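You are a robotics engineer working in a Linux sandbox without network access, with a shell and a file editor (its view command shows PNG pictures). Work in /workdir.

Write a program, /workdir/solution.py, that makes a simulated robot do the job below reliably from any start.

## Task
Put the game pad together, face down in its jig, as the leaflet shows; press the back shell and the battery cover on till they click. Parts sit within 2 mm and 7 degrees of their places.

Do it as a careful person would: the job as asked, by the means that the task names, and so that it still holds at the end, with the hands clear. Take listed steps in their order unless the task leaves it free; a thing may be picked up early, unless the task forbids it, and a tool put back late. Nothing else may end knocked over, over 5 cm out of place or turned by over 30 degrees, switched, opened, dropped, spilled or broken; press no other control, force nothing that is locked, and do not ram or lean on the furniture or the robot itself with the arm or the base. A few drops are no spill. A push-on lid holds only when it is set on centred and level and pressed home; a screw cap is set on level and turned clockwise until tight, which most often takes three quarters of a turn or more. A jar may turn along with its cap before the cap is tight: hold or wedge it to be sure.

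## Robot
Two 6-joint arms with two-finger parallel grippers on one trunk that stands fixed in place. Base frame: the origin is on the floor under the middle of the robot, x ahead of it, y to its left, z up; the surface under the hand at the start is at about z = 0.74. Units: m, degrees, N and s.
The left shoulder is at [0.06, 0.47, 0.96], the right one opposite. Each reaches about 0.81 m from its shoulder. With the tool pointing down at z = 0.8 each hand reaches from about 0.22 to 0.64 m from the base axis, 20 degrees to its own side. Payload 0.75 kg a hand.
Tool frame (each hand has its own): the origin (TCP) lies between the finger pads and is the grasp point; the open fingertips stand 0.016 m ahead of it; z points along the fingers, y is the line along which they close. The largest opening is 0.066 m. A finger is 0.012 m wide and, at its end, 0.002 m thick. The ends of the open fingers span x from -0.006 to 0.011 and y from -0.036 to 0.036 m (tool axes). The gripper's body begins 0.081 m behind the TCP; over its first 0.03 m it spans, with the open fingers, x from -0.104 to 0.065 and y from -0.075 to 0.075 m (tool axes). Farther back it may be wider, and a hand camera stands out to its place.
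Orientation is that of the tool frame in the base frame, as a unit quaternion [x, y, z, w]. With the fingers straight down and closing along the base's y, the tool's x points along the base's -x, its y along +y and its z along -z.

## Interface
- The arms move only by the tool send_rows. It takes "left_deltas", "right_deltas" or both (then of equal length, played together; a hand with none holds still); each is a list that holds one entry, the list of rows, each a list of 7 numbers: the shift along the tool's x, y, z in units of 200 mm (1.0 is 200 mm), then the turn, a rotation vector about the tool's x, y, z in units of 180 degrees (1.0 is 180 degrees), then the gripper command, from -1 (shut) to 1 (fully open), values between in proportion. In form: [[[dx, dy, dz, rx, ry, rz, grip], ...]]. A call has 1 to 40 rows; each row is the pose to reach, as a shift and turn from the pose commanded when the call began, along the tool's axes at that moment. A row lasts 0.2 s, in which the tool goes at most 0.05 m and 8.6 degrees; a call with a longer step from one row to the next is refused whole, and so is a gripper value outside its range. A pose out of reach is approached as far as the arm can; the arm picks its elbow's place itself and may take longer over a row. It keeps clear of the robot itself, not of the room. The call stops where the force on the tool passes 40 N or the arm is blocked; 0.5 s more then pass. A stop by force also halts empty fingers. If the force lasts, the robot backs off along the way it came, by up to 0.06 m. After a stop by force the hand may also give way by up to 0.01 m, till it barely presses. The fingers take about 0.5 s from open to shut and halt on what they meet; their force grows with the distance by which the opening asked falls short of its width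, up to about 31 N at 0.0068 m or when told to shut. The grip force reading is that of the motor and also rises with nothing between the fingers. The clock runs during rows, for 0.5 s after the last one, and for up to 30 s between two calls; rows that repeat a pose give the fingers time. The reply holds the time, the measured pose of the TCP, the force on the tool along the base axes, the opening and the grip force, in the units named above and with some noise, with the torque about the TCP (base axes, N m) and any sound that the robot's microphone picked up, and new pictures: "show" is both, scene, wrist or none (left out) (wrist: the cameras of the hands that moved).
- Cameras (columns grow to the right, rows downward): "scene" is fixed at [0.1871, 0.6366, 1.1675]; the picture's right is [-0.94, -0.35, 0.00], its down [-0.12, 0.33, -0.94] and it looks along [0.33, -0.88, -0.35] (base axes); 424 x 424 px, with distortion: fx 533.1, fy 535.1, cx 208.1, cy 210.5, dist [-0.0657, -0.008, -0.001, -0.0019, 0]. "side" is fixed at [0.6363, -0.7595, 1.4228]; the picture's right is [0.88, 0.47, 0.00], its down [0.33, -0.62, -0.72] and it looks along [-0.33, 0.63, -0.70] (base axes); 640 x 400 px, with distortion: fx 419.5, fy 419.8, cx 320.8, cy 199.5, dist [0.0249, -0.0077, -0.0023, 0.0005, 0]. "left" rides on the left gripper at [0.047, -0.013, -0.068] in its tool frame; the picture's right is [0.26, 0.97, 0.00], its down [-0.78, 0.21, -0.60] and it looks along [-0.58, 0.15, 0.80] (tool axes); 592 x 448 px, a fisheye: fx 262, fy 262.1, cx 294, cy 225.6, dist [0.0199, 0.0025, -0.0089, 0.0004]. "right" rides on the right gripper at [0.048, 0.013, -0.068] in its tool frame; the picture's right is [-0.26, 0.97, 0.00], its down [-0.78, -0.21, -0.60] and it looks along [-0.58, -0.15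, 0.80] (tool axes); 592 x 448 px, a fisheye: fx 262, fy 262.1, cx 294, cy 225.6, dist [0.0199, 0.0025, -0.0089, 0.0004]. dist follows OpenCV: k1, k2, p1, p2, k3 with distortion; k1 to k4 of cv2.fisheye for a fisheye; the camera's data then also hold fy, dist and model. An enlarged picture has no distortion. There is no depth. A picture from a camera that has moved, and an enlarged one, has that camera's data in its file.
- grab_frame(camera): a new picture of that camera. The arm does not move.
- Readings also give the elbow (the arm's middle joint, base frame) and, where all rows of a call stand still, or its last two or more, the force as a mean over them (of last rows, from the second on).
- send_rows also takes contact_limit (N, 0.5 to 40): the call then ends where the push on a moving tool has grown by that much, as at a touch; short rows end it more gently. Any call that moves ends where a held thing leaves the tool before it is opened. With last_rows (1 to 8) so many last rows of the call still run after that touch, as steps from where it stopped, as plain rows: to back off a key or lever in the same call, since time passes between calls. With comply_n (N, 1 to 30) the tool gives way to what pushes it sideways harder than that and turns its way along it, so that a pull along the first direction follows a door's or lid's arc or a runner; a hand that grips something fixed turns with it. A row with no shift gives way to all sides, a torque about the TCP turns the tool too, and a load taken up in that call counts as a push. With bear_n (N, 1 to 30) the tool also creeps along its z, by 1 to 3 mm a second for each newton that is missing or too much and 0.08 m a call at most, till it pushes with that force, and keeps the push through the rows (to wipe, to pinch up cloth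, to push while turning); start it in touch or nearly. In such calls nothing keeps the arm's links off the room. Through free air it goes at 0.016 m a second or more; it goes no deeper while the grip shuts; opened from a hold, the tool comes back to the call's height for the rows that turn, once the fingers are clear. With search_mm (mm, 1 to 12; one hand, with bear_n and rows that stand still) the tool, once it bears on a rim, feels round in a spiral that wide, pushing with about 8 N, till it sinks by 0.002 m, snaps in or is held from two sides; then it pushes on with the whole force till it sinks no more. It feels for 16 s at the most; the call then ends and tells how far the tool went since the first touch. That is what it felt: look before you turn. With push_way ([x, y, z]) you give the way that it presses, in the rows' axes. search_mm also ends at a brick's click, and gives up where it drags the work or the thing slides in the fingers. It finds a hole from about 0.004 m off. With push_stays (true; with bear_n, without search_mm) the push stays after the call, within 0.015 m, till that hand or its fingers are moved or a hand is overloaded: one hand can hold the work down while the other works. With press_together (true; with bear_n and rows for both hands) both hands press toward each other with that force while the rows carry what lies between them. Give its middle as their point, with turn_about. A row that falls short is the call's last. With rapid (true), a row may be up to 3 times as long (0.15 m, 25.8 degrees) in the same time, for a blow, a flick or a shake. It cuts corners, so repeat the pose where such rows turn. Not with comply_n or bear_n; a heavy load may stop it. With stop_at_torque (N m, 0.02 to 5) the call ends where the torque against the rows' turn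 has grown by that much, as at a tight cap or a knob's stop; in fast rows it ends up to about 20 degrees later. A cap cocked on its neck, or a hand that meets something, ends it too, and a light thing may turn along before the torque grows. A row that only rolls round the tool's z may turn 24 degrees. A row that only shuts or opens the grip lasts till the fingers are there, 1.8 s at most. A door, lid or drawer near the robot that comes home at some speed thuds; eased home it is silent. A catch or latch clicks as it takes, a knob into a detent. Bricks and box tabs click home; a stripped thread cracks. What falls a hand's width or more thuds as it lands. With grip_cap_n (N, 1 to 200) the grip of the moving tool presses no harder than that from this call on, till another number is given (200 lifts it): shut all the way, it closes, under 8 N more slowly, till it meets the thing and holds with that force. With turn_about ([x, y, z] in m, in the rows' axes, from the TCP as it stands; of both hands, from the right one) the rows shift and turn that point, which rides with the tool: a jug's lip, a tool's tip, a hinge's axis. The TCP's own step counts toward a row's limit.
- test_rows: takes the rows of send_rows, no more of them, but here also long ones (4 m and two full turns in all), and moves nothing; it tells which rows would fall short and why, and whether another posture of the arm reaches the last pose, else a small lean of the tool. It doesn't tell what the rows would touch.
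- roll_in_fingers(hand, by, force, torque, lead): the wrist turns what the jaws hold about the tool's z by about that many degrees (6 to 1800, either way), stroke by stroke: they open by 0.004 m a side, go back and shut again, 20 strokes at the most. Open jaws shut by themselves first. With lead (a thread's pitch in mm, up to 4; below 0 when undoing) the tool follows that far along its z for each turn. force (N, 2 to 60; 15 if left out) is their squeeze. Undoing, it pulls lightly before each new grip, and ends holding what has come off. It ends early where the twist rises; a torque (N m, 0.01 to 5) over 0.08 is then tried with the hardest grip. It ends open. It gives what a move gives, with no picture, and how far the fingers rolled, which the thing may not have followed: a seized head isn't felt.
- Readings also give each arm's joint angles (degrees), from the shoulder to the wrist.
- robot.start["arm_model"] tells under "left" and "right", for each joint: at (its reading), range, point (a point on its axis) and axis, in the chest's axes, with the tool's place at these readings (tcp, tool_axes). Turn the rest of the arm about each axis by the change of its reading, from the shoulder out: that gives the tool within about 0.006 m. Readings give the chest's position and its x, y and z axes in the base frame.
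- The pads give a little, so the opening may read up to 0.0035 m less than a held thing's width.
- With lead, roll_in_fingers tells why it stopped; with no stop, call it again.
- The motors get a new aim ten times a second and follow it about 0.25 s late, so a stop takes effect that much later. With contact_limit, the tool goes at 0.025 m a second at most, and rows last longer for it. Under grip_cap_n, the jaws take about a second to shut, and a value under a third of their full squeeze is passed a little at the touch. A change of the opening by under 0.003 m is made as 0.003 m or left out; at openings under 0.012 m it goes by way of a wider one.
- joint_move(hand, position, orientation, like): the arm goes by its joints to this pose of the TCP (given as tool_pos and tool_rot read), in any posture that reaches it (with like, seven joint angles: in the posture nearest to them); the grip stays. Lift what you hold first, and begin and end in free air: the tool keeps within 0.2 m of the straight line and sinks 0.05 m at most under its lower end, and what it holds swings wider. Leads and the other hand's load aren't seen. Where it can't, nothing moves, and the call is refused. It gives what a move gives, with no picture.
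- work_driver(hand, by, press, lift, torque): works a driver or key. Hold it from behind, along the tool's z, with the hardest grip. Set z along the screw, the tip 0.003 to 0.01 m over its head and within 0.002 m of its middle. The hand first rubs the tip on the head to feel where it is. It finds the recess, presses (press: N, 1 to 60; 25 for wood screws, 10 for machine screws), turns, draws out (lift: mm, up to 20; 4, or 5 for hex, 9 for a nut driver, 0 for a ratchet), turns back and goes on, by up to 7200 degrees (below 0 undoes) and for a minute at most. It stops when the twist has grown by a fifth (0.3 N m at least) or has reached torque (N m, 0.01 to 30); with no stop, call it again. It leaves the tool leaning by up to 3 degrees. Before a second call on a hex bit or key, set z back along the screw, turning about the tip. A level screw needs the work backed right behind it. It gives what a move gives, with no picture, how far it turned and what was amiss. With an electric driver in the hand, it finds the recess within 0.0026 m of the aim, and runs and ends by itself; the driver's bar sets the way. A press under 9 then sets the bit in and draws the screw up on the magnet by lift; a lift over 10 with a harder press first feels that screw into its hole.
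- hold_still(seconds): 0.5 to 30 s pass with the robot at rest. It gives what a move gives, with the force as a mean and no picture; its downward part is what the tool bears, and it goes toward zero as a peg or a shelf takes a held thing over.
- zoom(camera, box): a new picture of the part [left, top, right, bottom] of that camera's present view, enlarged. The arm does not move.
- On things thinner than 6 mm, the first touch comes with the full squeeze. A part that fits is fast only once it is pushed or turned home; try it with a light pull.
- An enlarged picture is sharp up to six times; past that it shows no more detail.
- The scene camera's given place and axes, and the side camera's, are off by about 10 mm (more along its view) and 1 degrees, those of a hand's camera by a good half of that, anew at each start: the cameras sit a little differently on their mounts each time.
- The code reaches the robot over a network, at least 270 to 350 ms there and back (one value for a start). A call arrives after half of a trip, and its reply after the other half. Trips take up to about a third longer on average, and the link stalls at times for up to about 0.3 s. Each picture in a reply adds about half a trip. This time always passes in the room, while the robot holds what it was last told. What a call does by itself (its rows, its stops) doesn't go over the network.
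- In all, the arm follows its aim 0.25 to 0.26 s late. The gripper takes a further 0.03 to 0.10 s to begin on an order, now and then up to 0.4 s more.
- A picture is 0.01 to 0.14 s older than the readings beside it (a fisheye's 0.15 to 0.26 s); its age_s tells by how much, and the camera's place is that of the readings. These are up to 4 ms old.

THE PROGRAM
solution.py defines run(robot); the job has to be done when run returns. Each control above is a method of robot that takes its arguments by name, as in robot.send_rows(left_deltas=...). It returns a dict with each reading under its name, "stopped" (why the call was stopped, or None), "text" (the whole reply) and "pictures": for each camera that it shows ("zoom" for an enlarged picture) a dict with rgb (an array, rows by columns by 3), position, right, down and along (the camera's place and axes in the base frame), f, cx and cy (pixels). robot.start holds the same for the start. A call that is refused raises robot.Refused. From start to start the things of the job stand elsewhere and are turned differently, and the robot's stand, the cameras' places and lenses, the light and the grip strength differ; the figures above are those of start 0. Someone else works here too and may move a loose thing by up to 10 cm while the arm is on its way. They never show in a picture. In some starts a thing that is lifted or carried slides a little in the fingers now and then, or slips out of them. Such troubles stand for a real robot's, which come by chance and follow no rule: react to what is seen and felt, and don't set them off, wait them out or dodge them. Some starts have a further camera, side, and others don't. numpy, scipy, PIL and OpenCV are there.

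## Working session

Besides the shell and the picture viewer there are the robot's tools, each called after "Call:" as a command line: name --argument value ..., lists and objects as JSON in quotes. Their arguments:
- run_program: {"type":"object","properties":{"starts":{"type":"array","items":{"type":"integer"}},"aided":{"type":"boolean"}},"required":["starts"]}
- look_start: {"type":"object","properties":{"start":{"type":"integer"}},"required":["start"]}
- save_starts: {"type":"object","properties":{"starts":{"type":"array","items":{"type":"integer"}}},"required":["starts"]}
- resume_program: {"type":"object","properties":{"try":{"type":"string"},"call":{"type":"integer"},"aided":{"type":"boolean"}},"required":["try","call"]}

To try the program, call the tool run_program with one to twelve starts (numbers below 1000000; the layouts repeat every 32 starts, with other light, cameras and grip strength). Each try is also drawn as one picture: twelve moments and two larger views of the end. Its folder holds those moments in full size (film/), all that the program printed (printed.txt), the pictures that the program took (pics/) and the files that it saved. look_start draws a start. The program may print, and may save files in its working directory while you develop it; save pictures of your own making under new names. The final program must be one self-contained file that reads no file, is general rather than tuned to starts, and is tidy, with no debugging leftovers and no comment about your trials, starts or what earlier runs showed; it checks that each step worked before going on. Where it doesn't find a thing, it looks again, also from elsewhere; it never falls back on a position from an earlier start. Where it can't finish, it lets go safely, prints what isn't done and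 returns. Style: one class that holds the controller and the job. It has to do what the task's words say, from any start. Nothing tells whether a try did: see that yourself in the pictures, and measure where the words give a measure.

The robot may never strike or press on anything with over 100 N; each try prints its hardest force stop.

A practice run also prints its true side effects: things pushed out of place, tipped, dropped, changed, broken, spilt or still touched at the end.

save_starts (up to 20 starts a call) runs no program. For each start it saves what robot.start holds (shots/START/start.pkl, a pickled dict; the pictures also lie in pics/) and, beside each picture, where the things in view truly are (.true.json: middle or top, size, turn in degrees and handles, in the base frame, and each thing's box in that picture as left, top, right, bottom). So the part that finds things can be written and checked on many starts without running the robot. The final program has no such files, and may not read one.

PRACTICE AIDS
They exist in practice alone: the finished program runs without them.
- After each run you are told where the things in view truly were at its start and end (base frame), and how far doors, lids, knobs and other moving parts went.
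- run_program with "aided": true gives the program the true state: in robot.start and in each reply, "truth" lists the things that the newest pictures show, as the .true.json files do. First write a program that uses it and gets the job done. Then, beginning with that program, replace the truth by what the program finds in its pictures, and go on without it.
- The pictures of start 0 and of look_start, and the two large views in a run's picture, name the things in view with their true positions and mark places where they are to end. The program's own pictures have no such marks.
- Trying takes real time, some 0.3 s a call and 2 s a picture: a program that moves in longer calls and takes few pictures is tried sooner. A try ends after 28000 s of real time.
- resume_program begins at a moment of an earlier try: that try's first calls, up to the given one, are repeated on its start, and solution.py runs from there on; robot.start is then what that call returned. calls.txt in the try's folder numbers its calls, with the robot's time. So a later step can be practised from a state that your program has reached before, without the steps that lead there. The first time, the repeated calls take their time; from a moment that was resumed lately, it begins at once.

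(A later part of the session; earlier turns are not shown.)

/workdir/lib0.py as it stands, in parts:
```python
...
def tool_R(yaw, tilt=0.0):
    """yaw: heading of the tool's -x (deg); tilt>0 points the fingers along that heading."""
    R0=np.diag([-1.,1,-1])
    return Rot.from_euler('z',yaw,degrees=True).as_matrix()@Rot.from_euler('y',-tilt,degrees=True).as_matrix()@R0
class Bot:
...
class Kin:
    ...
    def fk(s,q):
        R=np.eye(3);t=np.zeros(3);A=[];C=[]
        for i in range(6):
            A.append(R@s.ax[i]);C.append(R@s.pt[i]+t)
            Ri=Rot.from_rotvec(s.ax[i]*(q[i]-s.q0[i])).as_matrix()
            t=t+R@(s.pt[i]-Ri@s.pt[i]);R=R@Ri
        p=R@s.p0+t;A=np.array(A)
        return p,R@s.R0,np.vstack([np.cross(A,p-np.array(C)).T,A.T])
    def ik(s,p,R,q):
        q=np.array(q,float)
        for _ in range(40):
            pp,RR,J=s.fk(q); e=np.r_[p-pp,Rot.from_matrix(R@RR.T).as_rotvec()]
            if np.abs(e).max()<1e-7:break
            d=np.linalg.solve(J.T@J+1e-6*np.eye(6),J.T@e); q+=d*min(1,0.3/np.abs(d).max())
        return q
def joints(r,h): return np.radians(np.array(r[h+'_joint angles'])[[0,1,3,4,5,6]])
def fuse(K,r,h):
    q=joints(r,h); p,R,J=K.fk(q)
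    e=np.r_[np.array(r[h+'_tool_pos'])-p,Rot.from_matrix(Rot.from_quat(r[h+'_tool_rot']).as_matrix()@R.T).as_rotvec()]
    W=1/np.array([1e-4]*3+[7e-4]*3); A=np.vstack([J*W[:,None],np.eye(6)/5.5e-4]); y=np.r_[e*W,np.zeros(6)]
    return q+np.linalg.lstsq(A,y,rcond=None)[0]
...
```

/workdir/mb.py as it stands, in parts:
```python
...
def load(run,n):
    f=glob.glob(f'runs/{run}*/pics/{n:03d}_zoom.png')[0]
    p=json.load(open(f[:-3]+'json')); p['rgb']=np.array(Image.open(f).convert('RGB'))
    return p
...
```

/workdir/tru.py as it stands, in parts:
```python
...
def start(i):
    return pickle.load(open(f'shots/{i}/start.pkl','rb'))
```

View /workdir/pics/m1.png

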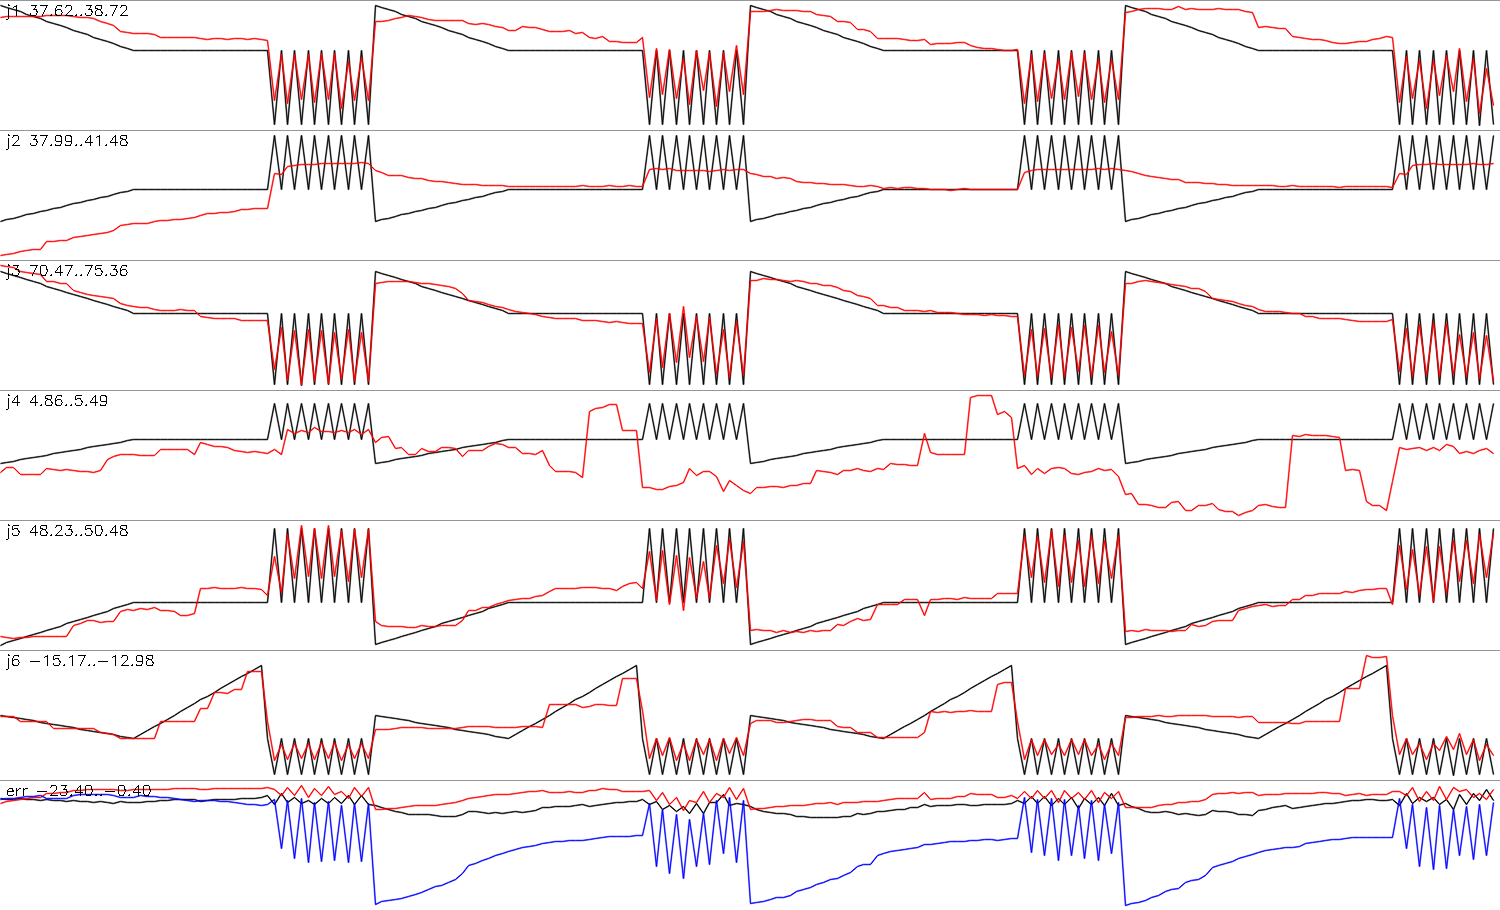

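```bash
cd /workdir; cat > solution.py <<'EOF'
import sys,os
sys.path.insert(0,'/workdir')
from lib0 import *
def run(robot):
    b=Bot(robot); log=[]; rng=np.random.default_rng(1)
    h='right';sg=-1
    K=Kin(robot.start['arm_model'][h],np.array(robot.start['chest position']))
    bias=np.zeros(6)
    def band(q):
        r=np.abs(K.fk(q)[2][2])
        return np.radians([0,2.8*r[1],.32,0,.07,0]),np.radians([.16,.55+1.3*r[1],.47,.1,.2,.15])
    def step(qt,var,tag):
        q=fuse(K,b.last,h); m,w=band(qt); d=qt-q
        lead=np.clip(d*var['tau'],-w,w)*var['ws']
        n=max(var['n'],int(np.linalg.norm(K.fk(qt)[0]-K.fk(q)[0])/var['v'])+1)
        Q=[q+lead*.8]+[q+d*(i+1)/n+lead for i in range(n)]+[qt+lead]*var['hold']+[qt]
        rows=[]
        for x in Q:
            p,R,_=K.fk(x-m-bias); rows.append([float(v) for v in np.r_[b.R[h].T@(p-b.p[h])/.2,Rot.from_matrix(b.R[h].T@R).as_rotvec()/np.pi,1]])
        b.last=robot.send_rows(right_deltas=[rows],**var.get('kw',{})); b.p[h],b.R[h]=p,R
        q2=fuse(K,b.last,h)
        log.append(dict(tag=tag,q=q,qt=qt,q2=q2,bias=bias.copy(),e=(K.fk(q2)[0]-K.fk(qt)[0])*1e3))
        bias[:]+=var['g']*(q2-qt)
    V=[dict(tau=15,ws=1,n=1,v=.006,hold=1,g=.3),dict(tau=15,ws=1,n=1,v=.006,hold=1,g=.3,kw=dict(comply_n=30)),dict(tau=8,ws=1,n=2,v=.003,hold=4,g=.3),dict(tau=15,ws=1,n=1,v=.006,hold=1,g=0.)]
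    for P,yaw,tilt in [([0.5,-0.1,0.86],50,20),([0.42,-0.2,0.86],30,0)]:
      for vi,var in enumerate(V):
        R0=tool_R(yaw,tilt); P=np.array(P)
        b.last=robot.joint_move(hand=h,position=list(P),orientation=Rot.from_matrix(R0).as_quat().tolist()); b.p[h]=P; b.R[h]=R0; bias[:]=0
        for i in range(6):
            T=P+rng.uniform(-.005,.005,3)
            qt=K.ik(T,R0,joints(b.last,h))
            for k in range(4): step(qt,var,(vi,k))
            step(K.ik(T-[0,0,.008],R0,qt),var,(vi,4))
    pickle.dump(log,open('log.pkl','wb'))
EOF
cat > an7.py <<'EOF'
from lib0 import *
import sys,glob
np.set_printoptions(linewidth=200,suppress=True,precision=2)
log=pickle.load(open(glob.glob(f'runs/{sys.argv[1]}*/log.pkl')[0],'rb'))
for tag in sorted({L['tag'] for L in log}):
    S=[L for L in log if L['tag']==tag]; e=np.array([L['e'] for L in S]); dq=np.degrees([L['q2']-L['qt'] for L in S])
    print(tag,'rms',np.sqrt((e**2).mean(0)),'mean',e.mean(0),'q rms',np.sqrt((dq**2).mean(0)),'mean',dq.mean(0))
EOF
```

```text
(no output)
```

Call:
run_program --starts '[0]'

```text
start 0: the program ran to its end; ended at 475 s after 248 calls; force stops 0; side effects: none; picture: runs/011_start0/film.png
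truly, at the start (base frame, m): orange pad button middle [0.443, -0.268, 0.746], turned 130.0 degrees; cream pad button middle [0.396, -0.19, 0.746], turned 77.0 degrees; cream pad button middle [0.342, -0.079, 0.746], turned -178.0 degrees; orange pad button middle [0.392, -0.101, 0.746], turned 5.0 degrees; direction key middle [0.445, -0.337, 0.746], turned -120.0 degrees; start key strip middle [0.298, 0.009, 0.745], turned 23.0 degrees; contact rubber middle [0.492, 0.122, 0.756], turned -117.0 degrees; contact rubber middle [0.457, 0.054, 0.756], turned -117.0 degrees; pad circuit board middle [0.529, 0.06, 0.758], turned -117.0 degrees; battery pack middle [0.362, -0.416, 0.744], turned 24.0 degrees; back shell middle [0.558, -0.349, 0.749], turned 78.0 degrees; battery cover middle [0.345, -0.277, 0.746], turned -60.0 degrees; front shell middle [0.475, -0.15, 0.759], turned -90.0 degrees; ribbed rest middle [0.502, 0.074, 0.747], turned -117.0 degrees; alcohol bottle middle [0.375, -0.532, 0.783], turned -80.0 degrees; polish bottle middle [0.3, -0.532, 0.776], turned -95.0 degrees
truly, at the end (base frame, m): orange pad button middle [0.443, -0.268, 0.746], turned 130.0 degrees; cream pad button middle [0.396, -0.19, 0.746], turned 77.0 degrees; cream pad button middle [0.342, -0.079, 0.746], turned -178.0 degrees; orange pad button middle [0.392, -0.101, 0.746], turned 5.0 degrees; direction key middle [0.445, -0.337, 0.746], turned -120.0 degrees; start key strip middle [0.298, 0.009, 0.745], turned 23.0 degrees; contact rubber middle [0.492, 0.122, 0.756], turned -117.0 degrees; contact rubber middle [0.457, 0.054, 0.756], turned -117.0 degrees; pad circuit board middle [0.529, 0.06, 0.758], turned -117.0 degrees; battery pack middle [0.362, -0.416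, 0.744], turned 24.0 degrees; back shell middle [0.558, -0.349, 0.749], turned 78.0 degrees; battery cover middle [0.345, -0.277, 0.746], turned -60.0 degrees; front shell middle [0.475, -0.15, 0.759], turned -90.0 degrees; ribbed rest middle [0.502, 0.074, 0.747], turned -117.0 degrees; leaflet middle [0.727, -0.169, 0.873], turned -92.0 degrees; swab tube middle [0.455, -0.531, 0.783], turned -85.0 degrees
```

```bash
cd /workdir; python3 an7.py 011
```

```text
(0, 0) rms [0.9  0.57 1.11] mean [ 0.48  0.07 -0.51] q rms [0.09 0.18 0.16 0.1  0.17 0.22] mean [-0.03  0.1  -0.06  0.03 -0.08 -0.04]
(0, 1) rms [0.71 0.33 1.12] mean [-0.17  0.08 -0.28] q rms [0.05 0.1  0.18 0.09 0.13 0.11] mean [ 0.02  0.03  0.02 -0.   -0.02  0.02]
(0, 2) rms [0.61 0.66 0.81] mean [-0.07 -0.23 -0.01] q rms [0.04 0.06 0.13 0.09 0.13 0.09] mean [-0.01 -0.03  0.03 -0.03  0.02  0.01]
(0, 3) rms [0.81 0.61 1.06] mean [0.09 0.29 0.33] q rms [0.05 0.08 0.17 0.11 0.15 0.11] mean [ 0.02 -0.01 -0.03 -0.   -0.02  0.05]
(0, 4) rms [0.7  0.72 0.92] mean [-0.47 -0.46  0.04] q rms [0.07 0.14 0.18 0.14 0.15 0.2 ] mean [-0.02 -0.08  0.11  0.02  0.05 -0.08]
(1, 0) rms [0.37 0.5  0.57] mean [ 0.23  0.31 -0.08] q rms [0.05 0.07 0.1  0.15 0.17 0.24] mean [-0.01  0.02 -0.01  0.08 -0.1  -0.12]
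(1, 1) rms [0.61 0.66 0.84] mean [ 0.12 -0.05  0.14] q rms [0.06 0.05 0.12 0.13 0.19 0.21] mean [-0.01 -0.01 -0.02 -0.04  0.01  0.11]
(1, 2) rms [0.87 0.81 0.88] mean [-0.09  0.13  0.04] q rms [0.06 0.04 0.18 0.15 0.2  0.14] mean [ 0.03 -0.   -0.   -0.03  0.01  0.02]
(1, 3) rms [0.91 1.02 1.35] mean [-0.14 -0.24  0.11] q rms [0.06 0.05 0.25 0.17 0.18 0.21] mean [-0.03 -0.03  0.04  0.04  0.01  0.01]
(1, 4) rms [0.69 0.63 0.6 ] mean [-0.41 -0.42 -0.35] q rms [0.05 0.07 0.13 0.1  0.13 0.15] mean [ 0.   -0.01  0.06 -0.04  0.07 -0.04]
(2, 0) rms [0.91 0.71 0.75] mean [0.48 0.39 0.31] q rms [0.06 0.11 0.22 0.15 0.13 0.2 ] mean [-0.01  0.03 -0.1   0.04 -0.03 -0.04]
(2, 1) rms [0.93 0.67 1.23] mean [-0.07  0.06 -0.09] q rms [0.08 0.07 0.22 0.12 0.14 0.17] mean [ 0.01  0.01 -0.01 -0.02  0.02 -0.02]
(2, 2) rms [0.83 0.79 0.92] mean [ 0.11 -0.11  0.23] q rms [0.06 0.06 0.21 0.12 0.18 0.2 ] mean [-0.   -0.02  0.   -0.03 -0.    0.02]
(2, 3) rms [0.7  0.58 1.06] mean [-0.18 -0.1   0.46] q rms [0.09 0.05 0.19 0.13 0.27 0.16] mean [ 0.03 -0.03 -0.04 -0.08  0.15  0.04]
(2, 4) rms [0.87 0.68 1.45] mean [-0.65 -0.41 -1.26] q rms [0.07 0.08 0.21 0.14 0.2  0.18] mean [-0.01  0.05  0.15  0.06 -0.05 -0.04]
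(3, 0) rms [0.82 0.75 1.1 ] mean [ 0.32 -0.37 -0.72] q rms [0.11 0.17 0.15 0.15 0.11 0.25] mean [-0.04  0.08  0.01 -0.05 -0.06 -0.02]
(3, 1) rms [0.72 0.68 1.01] mean [-0.06  0.17 -0.05] q rms [0.07 0.12 0.16 0.11 0.15 0.13] mean [ 0.02  0.03 -0.05 -0.    0.05 -0.  ]
(3, 2) rms [0.69 0.62 1.02] mean [-0.07 -0.29 -0.4 ] q rms [0.06 0.1  0.21 0.13 0.17 0.13] mean [-0.01  0.    0.07 -0.04 -0.04 -0.01]
(3, 3) rms [0.61 0.6  0.78] mean [-0.1   0.03  0.13] q rms [0.07 0.08 0.16 0.16 0.13 0.17] mean [ 0.02 -0.02  0.01 -0.02  0.02 -0.  ]
(3, 4) rms [1.05 0.82 0.95] mean [-0.81 -0.56 -0.61] q rms [0.07 0.13 0.28 0.12 0.16 0.2 ] mean [ 0.   -0.05  0.22  0.01 -0.05  0.  ]
```

```bash
cd /workdir; cat > solution.py <<'EOF'
import sys,os
sys.path.insert(0,'/workdir')
from lib0 import *
np.set_printoptions(linewidth=200,suppress=True,precision=2)
def run(robot):
    b=Bot(robot); h='right'; out=open('out.txt','w')
    K=Kin(robot.start['arm_model'][h],np.array(robot.start['chest position']))
    P=np.array([0.46,-0.15,0.86]); R0=tool_R(45,15)
    b.last=robot.joint_move(hand=h,position=list(P),orientation=Rot.from_matrix(R0).as_quat().tolist()); b.p[h]=P; b.R[h]=R0
    q0=K.ik(P,R0,joints(b.last,h))
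    def rows(L,**kw):
        b.last=robot.send_rows(right_deltas=[[[float(v) for v in np.r_[R0.T@np.array(d[:3])/200,np.array(d[3:])/180,1]] for d in L]],**kw)
    z=[0]*6
    pats={'x10':[[10,0,0,0,0,0],z],'x10slow':[[10-k*.5,0,0,0,0,0] for k in range(21)],'z10':[[0,0,-10,0,0,0],z],'x3':[[3,0,0,0,0,0],z],'x40':[[40,0,0,0,0,0],z],'rz2':[[0,0,0,0,0,2],z],'rz8':[[0,0,0,0,0,8],z]}
    for name,L in pats.items():
        for k in range(5):
            rows(L); q1=fuse(K,b.last,h); F=b.last[h+'_ft_force']; r=robot.hold_still(seconds=18); q2=fuse(K,r,h)
            print(name,np.degrees(q1-q0),np.degrees(q2-q0),F,r[h+'_ft_force'],file=out)
    out.close()
EOF
```

```text
(no output)
```

Call:
run_program --starts '[0]'

```text
start 0: the program ran to its end; ended at 722 s after 71 calls; force stops 0; side effects: none; picture: runs/012_start0/film.png
truly, at the start (base frame, m): orange pad button middle [0.443, -0.268, 0.746], turned 130.0 degrees; cream pad button middle [0.396, -0.19, 0.746], turned 77.0 degrees; cream pad button middle [0.342, -0.079, 0.746], turned -178.0 degrees; orange pad button middle [0.392, -0.101, 0.746], turned 5.0 degrees; direction key middle [0.445, -0.337, 0.746], turned -120.0 degrees; start key strip middle [0.298, 0.009, 0.745], turned 23.0 degrees; contact rubber middle [0.492, 0.122, 0.756], turned -117.0 degrees; contact rubber middle [0.457, 0.054, 0.756], turned -117.0 degrees; pad circuit board middle [0.529, 0.06, 0.758], turned -117.0 degrees; battery pack middle [0.362, -0.416, 0.744], turned 24.0 degrees; back shell middle [0.558, -0.349, 0.749], turned 78.0 degrees; battery cover middle [0.345, -0.277, 0.746], turned -60.0 degrees; front shell middle [0.475, -0.15, 0.759], turned -90.0 degrees; ribbed rest middle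 [0.502, 0.074, 0.747], turned -117.0 degrees; alcohol bottle middle [0.375, -0.532, 0.783], turned -80.0 degrees; polish bottle middle [0.3, -0.532, 0.776], turned -95.0 degrees
truly, at the end (base frame, m): orange pad button middle [0.443, -0.268, 0.746], turned 130.0 degrees; cream pad button middle [0.396, -0.19, 0.746], turned 77.0 degrees; cream pad button middle [0.342, -0.079, 0.746], turned -178.0 degrees; orange pad button middle [0.392, -0.101, 0.746], turned 5.0 degrees; direction key middle [0.445, -0.337, 0.746], turned -120.0 degrees; start key strip middle [0.298, 0.009, 0.745], turned 23.0 degrees; contact rubber middle [0.492, 0.122, 0.756], turned -117.0 degrees; contact rubber middle [0.457, 0.054, 0.756], turned -117.0 degrees; pad circuit board middle [0.529, 0.06, 0.758], turned -117.0 degrees; battery pack middle [0.362, -0.416, 0.744], turned 24.0 degrees; back shell middle [0.558, -0.349, 0.749], turned 78.0 degrees; battery cover middle [0.345, -0.277, 0.746], turned -60.0 degrees; front shell middle [0.475, -0.15, 0.759], turned -90.0 degrees; ribbed rest middle [0.502, 0.074, 0.747], turned -117.0 degrees; leaflet middle [0.727, -0.169, 0.873], turned -92.0 degrees; swab tube middle [0.455, -0.531, 0.783], turned -85.0 degrees
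```

```bash
cd /workdir; cat runs/012*/out.txt
```

```text
x10 [-0.22  1.08 -0.31 -0.37  0.45  0.14] [-0.1   1.09  0.08 -0.31  0.33  0.17] [5.1, 3.1, 1.1] [0.3, 1.1, 0.3]
x10 [-0.14  1.19  0.01 -0.28  0.25  0.03] [-0.05  1.15  0.41 -0.19  0.05  0.06] [6.6, 4.6, 2.0] [0.9, 1.1, 0.1]
x10 [-0.13  1.14 -0.12 -0.15  0.37  0.06] [-0.02  1.16  0.22 -0.14  0.2   0.06] [5.0, 4.0, 1.7] [0.2, 0.6, -0.3]
x10 [-0.11  1.14 -0.23 -0.15  0.36  0.07] [-0.02  1.14  0.3  -0.15  0.07  0.05] [6.1, 3.5, 2.1] [0.4, 1.2, 0.9]
x10 [-0.08  1.23 -0.22 -0.15  0.37  0.08] [ 0.03  1.21  0.25 -0.17  0.19  0.08] [6.5, 3.1, 2.1] [1.0, 0.9, 0.4]
x10slow [-0.06  1.55 -0.1  -0.1   0.46  0.03] [ 0.05  1.39  0.2  -0.2   0.28  0.16] [8.3, 5.6, 0.5] [1.7, 1.4, -0.5]
x10slow [-0.05  1.48 -0.09 -0.11  0.37  0.14] [ 0.07  1.32  0.27 -0.17  0.23  0.16] [7.4, 6.1, 0.2] [2.2, 1.4, -0.6]
x10slow [-0.14  1.57 -0.26 -0.1   0.48  0.04] [-0.02  1.4   0.18 -0.18  0.34  0.07] [7.3, 5.6, 0.7] [2.3, 1.1, -1.1]
x10slow [-0.17  1.61 -0.18 -0.05  0.37 -0.04] [-0.08  1.48  0.12 -0.12  0.25  0.03] [8.1, 5.4, -0.8] [2.7, 1.6, -1.1]
x10slow [-0.11  1.51 -0.2  -0.12  0.37  0.02] [-0.03  1.41  0.12 -0.1   0.26  0.04] [7.1, 4.9, 0.4] [2.0, 1.1, -0.3]
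z10 [-0.03  1.38  0.2  -0.16 -0.05  0.04] [-0.01  1.3   0.21 -0.17  0.16  0.07] [0.3, 0.4, -0.5] [0.5, 0.7, -1.5]
z10 [-0.01  1.28  0.31 -0.14 -0.05  0.16] [ 0.06  1.21  0.28 -0.16  0.13  0.15] [0.8, 0.3, -1.1] [1.1, 1.0, -1.2]
z10 [ 0.05  1.23  0.37 -0.16  0.02  0.15] [ 0.05  1.19  0.13 -0.16  0.26  0.16] [-3.6, -1.9, -2.2] [-0.4, 0.2, -0.6]
z10 [ 0.06  1.18  0.23 -0.17  0.09  0.14] [ 0.04  1.12  0.2  -0.16  0.26  0.15] [-1.6, -2.0, -1.5] [0.4, 0.6, -0.4]
z10 [ 0.03  1.15  0.2  -0.21 -0.24  0.14] [ 0.13  1.13  0.22 -0.19  0.08  0.23] [2.5, 1.5, -0.4] [0.5, -0.8, -0.7]
x3 [ 0.07  1.12  0.18 -0.17  0.28  0.23] [ 0.04  1.12  0.18 -0.17  0.25  0.25] [-4.0, -3.6, -1.3] [0.3, 0.6, -0.5]
x3 [ 0.05  1.13  0.13 -0.18  0.32  0.22] [ 0.07  1.13  0.12 -0.16  0.28  0.26] [-3.1, -1.5, -0.7] [0.4, 0.0, 0.5]
x3 [ 0.04  1.13  0.11 -0.17  0.28  0.25] [ 0.05  1.08  0.17 -0.18  0.35  0.22] [1.2, 2.3, 0.1] [0.3, -0.1, -0.8]
x3 [ 0.05  1.1   0.12 -0.18  0.38  0.22] [ 0.07  1.09  0.14 -0.16  0.28  0.26] [-2.4, -2.4, -0.2] [0.2, 0.7, -0.3]
x3 [ 0.04  1.11  0.09 -0.17  0.26  0.26] [ 0.04  1.17  0.1  -0.17  0.26  0.26] [1.7, 0.3, 0.9] [-0.3, -0.7, 0.7]
x40 [-0.13  3.2  -1.19 -0.1   0.96  0.06] [ 0.04  2.4  -0.58 -0.19  0.67  0.17] [12.5, 9.7, -3.7] [5.4, 4.4, -4.2]
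x40 [-0.26  2.99 -0.48 -0.01  0.47 -0.14] [-0.07  2.23  0.17 -0.08  0.17 -0.03] [12.7, 8.8, -4.5] [6.4, 3.5, -1.6]
x40 [-0.18  2.85 -0.49 -0.07  0.55 -0.03] [-0.05  2.14  0.07 -0.13  0.37  0.  ] [12.2, 9.3, -4.5] [5.4, 3.0, -2.7]
x40 [-0.13  2.76 -0.43 -0.07  0.6  -0.05] [ 0.04  1.98  0.3  -0.17  0.28  0.16] [12.3, 8.8, -4.7] [5.2, 3.3, -3.8]
x40 [-0.28  2.87 -0.31 -0.02  0.45 -0.14] [-0.14  2.17  0.34 -0.11  0.06 -0.17] [11.7, 9.7, -4.0] [5.5, 3.2, -3.9]
rz2 [-0.08  2.11  0.38 -0.27  0.02  0.56] [-0.01  1.74  0.36 -0.25  0.04  0.47] [6.7, 3.9, -3.8] [2.5, 3.0, -2.5]
rz2 [-0.    1.71  0.4  -0.07 -0.07  0.04] [-0.04  1.47  0.5  -0.01 -0.05 -0.05] [4.6, 2.9, -1.8] [2.7, 1.8, -1.3]
rz2 [-0.03  1.46  0.48  0.14  0.15  0.18] [-0.02  1.33  0.39  0.03 -0.02  0.18] [-0.2, -0.4, -1.8] [1.4, 0.8, -0.3]
rz2 [-0.02  1.32  0.38  0.04  0.09  0.28] [-0.04  1.26  0.12  0.11  0.26  0.26] [-3.3, -3.0, -2.1] [0.0, -0.6, -0.3]
rz2 [-0.03  1.23  0.16  0.04  0.23  0.16] [-0.02  1.22  0.22  0.11  0.19 -0.06] [2.0, 1.1, 0.6] [0.4, 1.5, -0.9]
rz8 [-0.02  1.21  0.21 -0.09  0.19  0.43] [-0.04  1.18  0.22 -0.08  0.08  0.36] [-0.3, -0.2, 0.2] [-0.1, 0.0, 0.5]
rz8 [-0.04  1.17  0.23 -0.06  0.05  0.36] [-0.06  1.18  0.19 -0.07  0.15  0.07] [2.9, 3.3, 0.4] [-0.6, -0.8, -1.0]
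rz8 [-0.06  1.17  0.19  0.01  0.15  0.55] [-0.05  1.13  0.28  0.09  0.07  0.03] [3.8, 2.0, 0.7] [0.9, 0.1, 0.2]
rz8 [-0.01  1.13  0.27 -0.17  0.07  0.23] [ 0.    1.11  0.18 -0.09  0.05 -0.03] [2.4, 1.2, 0.5] [-0.5, -0.7, 0.0]
rz8 [ 0.01  1.12  0.35  0.01 -0.12  0.07] [-0.04  1.13  0.21  0.05  0.1  -0.23] [0.0, -0.3, -0.1] [-0.6, -0.2, 0.2]
```

```bash
cd /workdir; ls; cat lib0.py; cat solution.py
```

```text
__pycache__
an1.py
an2.py
an3.py
an4.py
an5.py
an6.py
an7.py
lib0.py
log_005.pkl
m_fing.py
m_shell.py
m_shell2.py
mb.py
mont.py
pics
runs
shell.pkl
shell2.pkl
shots
solution.py
start0
tru.py
import numpy as np, pickle
from scipy.spatial.transform import Rotation as Rot
def tool_R(yaw, tilt=0.0):
    """yaw: heading of the tool's -x (deg); tilt>0 points the fingers along that heading."""
    R0=np.diag([-1.,1,-1])
    return Rot.from_euler('z',yaw,degrees=True).as_matrix()@Rot.from_euler('y',-tilt,degrees=True).as_matrix()@R0
class Bot:
    def __init__(s,robot):
        s.r=robot; s.last=robot.start; s.log=[]
        s.p={h:np.array(robot.start[h+'_tool_pos']) for h in ('left','right')}
        s.R={h:Rot.from_quat(robot.start[h+'_tool_rot']).as_matrix() for h in ('left','right')}
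        s.g={'left':1.,'right':1.}
    def meas(s,h):
        return np.array(s.last[h+'_tool_pos']),Rot.from_quat(s.last[h+'_tool_rot']).as_matrix()
    def move(s,h,p=None,R=None,g=None,step=0.04,rstep=7,hold=1,quiet=False,**kw):
        p0,R0=s.p[h],s.R[h]
        p=p0 if p is None else np.array(p,float); R=R0 if R is None else R
        if g is not None: s.g[h]=g
        d=R0.T@(p-p0); rv=Rot.from_matrix(R0.T@R).as_rotvec(degrees=True)
        n=int(max(1,np.ceil(np.linalg.norm(d)/step),np.ceil(np.linalg.norm(rv)/rstep)))
        rows=[list(d*(i/n)/0.2)+list(rv*(i/n)/180)+[s.g[h]] for i in range(1,n+1)]
        rows+=[rows[-1]]*hold
        s.last=s.r.send_rows(**{h+'_deltas':[[[float(x) for x in r] for r in rows]]},**kw)
        s.p[h],s.R[h]=p,R
        pm,Rm=s.meas(h)
        if not quiet: print(f"{s.last['time_s']:.1f} {h} cmd",np.round(p,4),'err mm',np.round((pm-p)*1e3,1),'rot',np.round(Rot.from_matrix(Rm@R.T).as_rotvec(degrees=True),2),'F',s.last[h+'_ft_force'],'op',s.last[h+'_opening'],s.last['stopped'] or '')
        return s.last
def project(pic,P):
    P=np.atleast_2d(P)-pic['position']
    x,y,z=P@pic['right'],P@pic['down'],P@pic['along']
    if pic.get('model')=='fisheye':
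        r=np.hypot(x,y); th=np.arctan2(r,z); k=pic['dist']
        td=th*(1+k[0]*th**2+k[1]*th**4+k[2]*th**6+k[3]*th**8)
        return np.c_[pic['cx']+pic['f']*td*x/r,pic['cy']+pic['fy']*td*y/r]
    return np.c_[pic['cx']+pic['f']*x/z,pic['cy']+pic['f']*y/z]
CAM={'left':(np.array([0.047,-0.013,-0.068]),np.array([[0.26,0.97,0],[-0.78,0.21,-0.6],[-0.58,0.15,0.8]])),
     'right':(np.array([0.048,0.013,-0.068]),np.array([[-0.26,0.97,0],[-0.78,-0.21,-0.6],[-0.58,-0.15,0.8]]))}
def campic(b,h):
    p,R=b.meas(h); t,A=CAM[h]
    return dict(position=p+R@t,right=R@A[0],down=R@A[1],along=R@A[2],f=262.,fy=262.1,cx=294.,cy=225.6,dist=[0.0199,0.0025,-0.0089,0.0004],model='fisheye')
def shoot(b,h,P,half):
    u,v=project(campic(b,h),P)[0]
    u=np.clip(u,half,592-half); v=np.clip(v,half,448-half)
    return b.r.zoom(camera=h,box=[int(u-half),int(v-half),int(u+half),int(v+half)])['pictures']['zoom']
def view(b,h,P,yaw,tilt,dist,half,up=0.0):
    """camera axis through P from dist"""
    R=tool_R(yaw,tilt); t,A=CAM[h]
    d=A[2]-up*A[1]; d/=np.linalg.norm(d)
    p=np.array(P)-R@d*dist-R@t
    b.move(h,p,R,hold=3)
    return shoot(b,h,P,half)
class Kin:
    def __init__(s,m,chest):
        k=[0,1,3,4,5,6]
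        s.q0=np.radians(np.array(m['at'])[k]); s.pt=np.array(m['point'])[k]+chest; s.ax=np.array(m['axis'])[k]
        s.ax/=np.linalg.norm(s.ax,axis=1)[:,None]
        s.lim=np.radians(np.array(m['range'])[k]); s.p0=np.array(m['tcp'])+chest
        s.R0=Rot.from_matrix(np.array(m['tool_axes']).T).as_matrix()
    def fk(s,q):
        R=np.eye(3);t=np.zeros(3);A=[];C=[]
        for i in range(6):
            A.append(R@s.ax[i]);C.append(R@s.pt[i]+t)
            Ri=Rot.from_rotvec(s.ax[i]*(q[i]-s.q0[i])).as_matrix()
            t=t+R@(s.pt[i]-Ri@s.pt[i]);R=R@Ri
        p=R@s.p0+t;A=np.array(A)
        return p,R@s.R0,np.vstack([np.cross(A,p-np.array(C)).T,A.T])
    def ik(s,p,R,q):
        q=np.array(q,float)
        for _ in range(40):
            pp,RR,J=s.fk(q); e=np.r_[p-pp,Rot.from_matrix(R@RR.T).as_rotvec()]
            if np.abs(e).max()<1e-7:break
            d=np.linalg.solve(J.T@J+1e-6*np.eye(6),J.T@e); q+=d*min(1,0.3/np.abs(d).max())
        return q
def joints(r,h): return np.radians(np.array(r[h+'_joint angles'])[[0,1,3,4,5,6]])
def fuse(K,r,h):
    q=joints(r,h); p,R,J=K.fk(q)
    e=np.r_[np.array(r[h+'_tool_pos'])-p,Rot.from_matrix(Rot.from_quat(r[h+'_tool_rot']).as_matrix()@R.T).as_rotvec()]
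    W=1/np.array([1e-4]*3+[7e-4]*3); A=np.vstack([J*W[:,None],np.eye(6)/5.5e-4]); y=np.r_[e*W,np.zeros(6)]
    return q+np.linalg.lstsq(A,y,rcond=None)[0]
def plot(Y,names,out='pics/m1.png',W=1500,H=130):
    import cv2
    im=np.full((H*len(Y),W,3),255,np.uint8)
    for j,ys in enumerate(Y):
        lo,hi=np.min(ys),np.max(ys); k=(H-10)/(hi-lo+1e-9)
        for y,c in zip(ys,((0,0,0),(0,0,255),(255,0,0),(0,150,0))):
            cv2.polylines(im,[np.c_[np.arange(len(y))*W/len(y),j*H+H-5-(np.array(y)-lo)*k].astype(np.int32)],False,c,1,cv2.LINE_AA)
        cv2.line(im,(0,j*H),(W,j*H),(150,150,150)); cv2.putText(im,f'{names[j]} {lo:.2f}..{hi:.2f}',(5,j*H+15),0,.5,(0,0,0))
    cv2.imwrite(out,im)
import sys,os
sys.path.insert(0,'/workdir')
from lib0 import *
np.set_printoptions(linewidth=200,suppress=True,precision=2)
def run(robot):
    b=Bot(robot); h='right'; out=open('out.txt','w')
    K=Kin(robot.start['arm_model'][h],np.array(robot.start['chest position']))
    P=np.array([0.46,-0.15,0.86]); R0=tool_R(45,15)
    b.last=robot.joint_move(hand=h,position=list(P),orientation=Rot.from_matrix(R0).as_quat().tolist()); b.p[h]=P; b.R[h]=R0
    q0=K.ik(P,R0,joints(b.last,h))
    def rows(L,**kw):
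        b.last=robot.send_rows(right_deltas=[[[float(v) for v in np.r_[R0.T@np.array(d[:3])/200,np.array(d[3:])/180,1]] for d in L]],**kw)
    z=[0]*6
    pats={'x10':[[10,0,0,0,0,0],z],'x10slow':[[10-k*.5,0,0,0,0,0] for k in range(21)],'z10':[[0,0,-10,0,0,0],z],'x3':[[3,0,0,0,0,0],z],'x40':[[40,0,0,0,0,0],z],'rz2':[[0,0,0,0,0,2],z],'rz8':[[0,0,0,0,0,8],z]}
    for name,L in pats.items():
        for k in range(5):
            rows(L); q1=fuse(K,b.last,h); F=b.last[h+'_ft_force']; r=robot.hold_still(seconds=18); q2=fuse(K,r,h)
            print(name,np.degrees(q1-q0),np.degrees(q2-q0),F,r[h+'_ft_force'],file=out)
    out.close()
```

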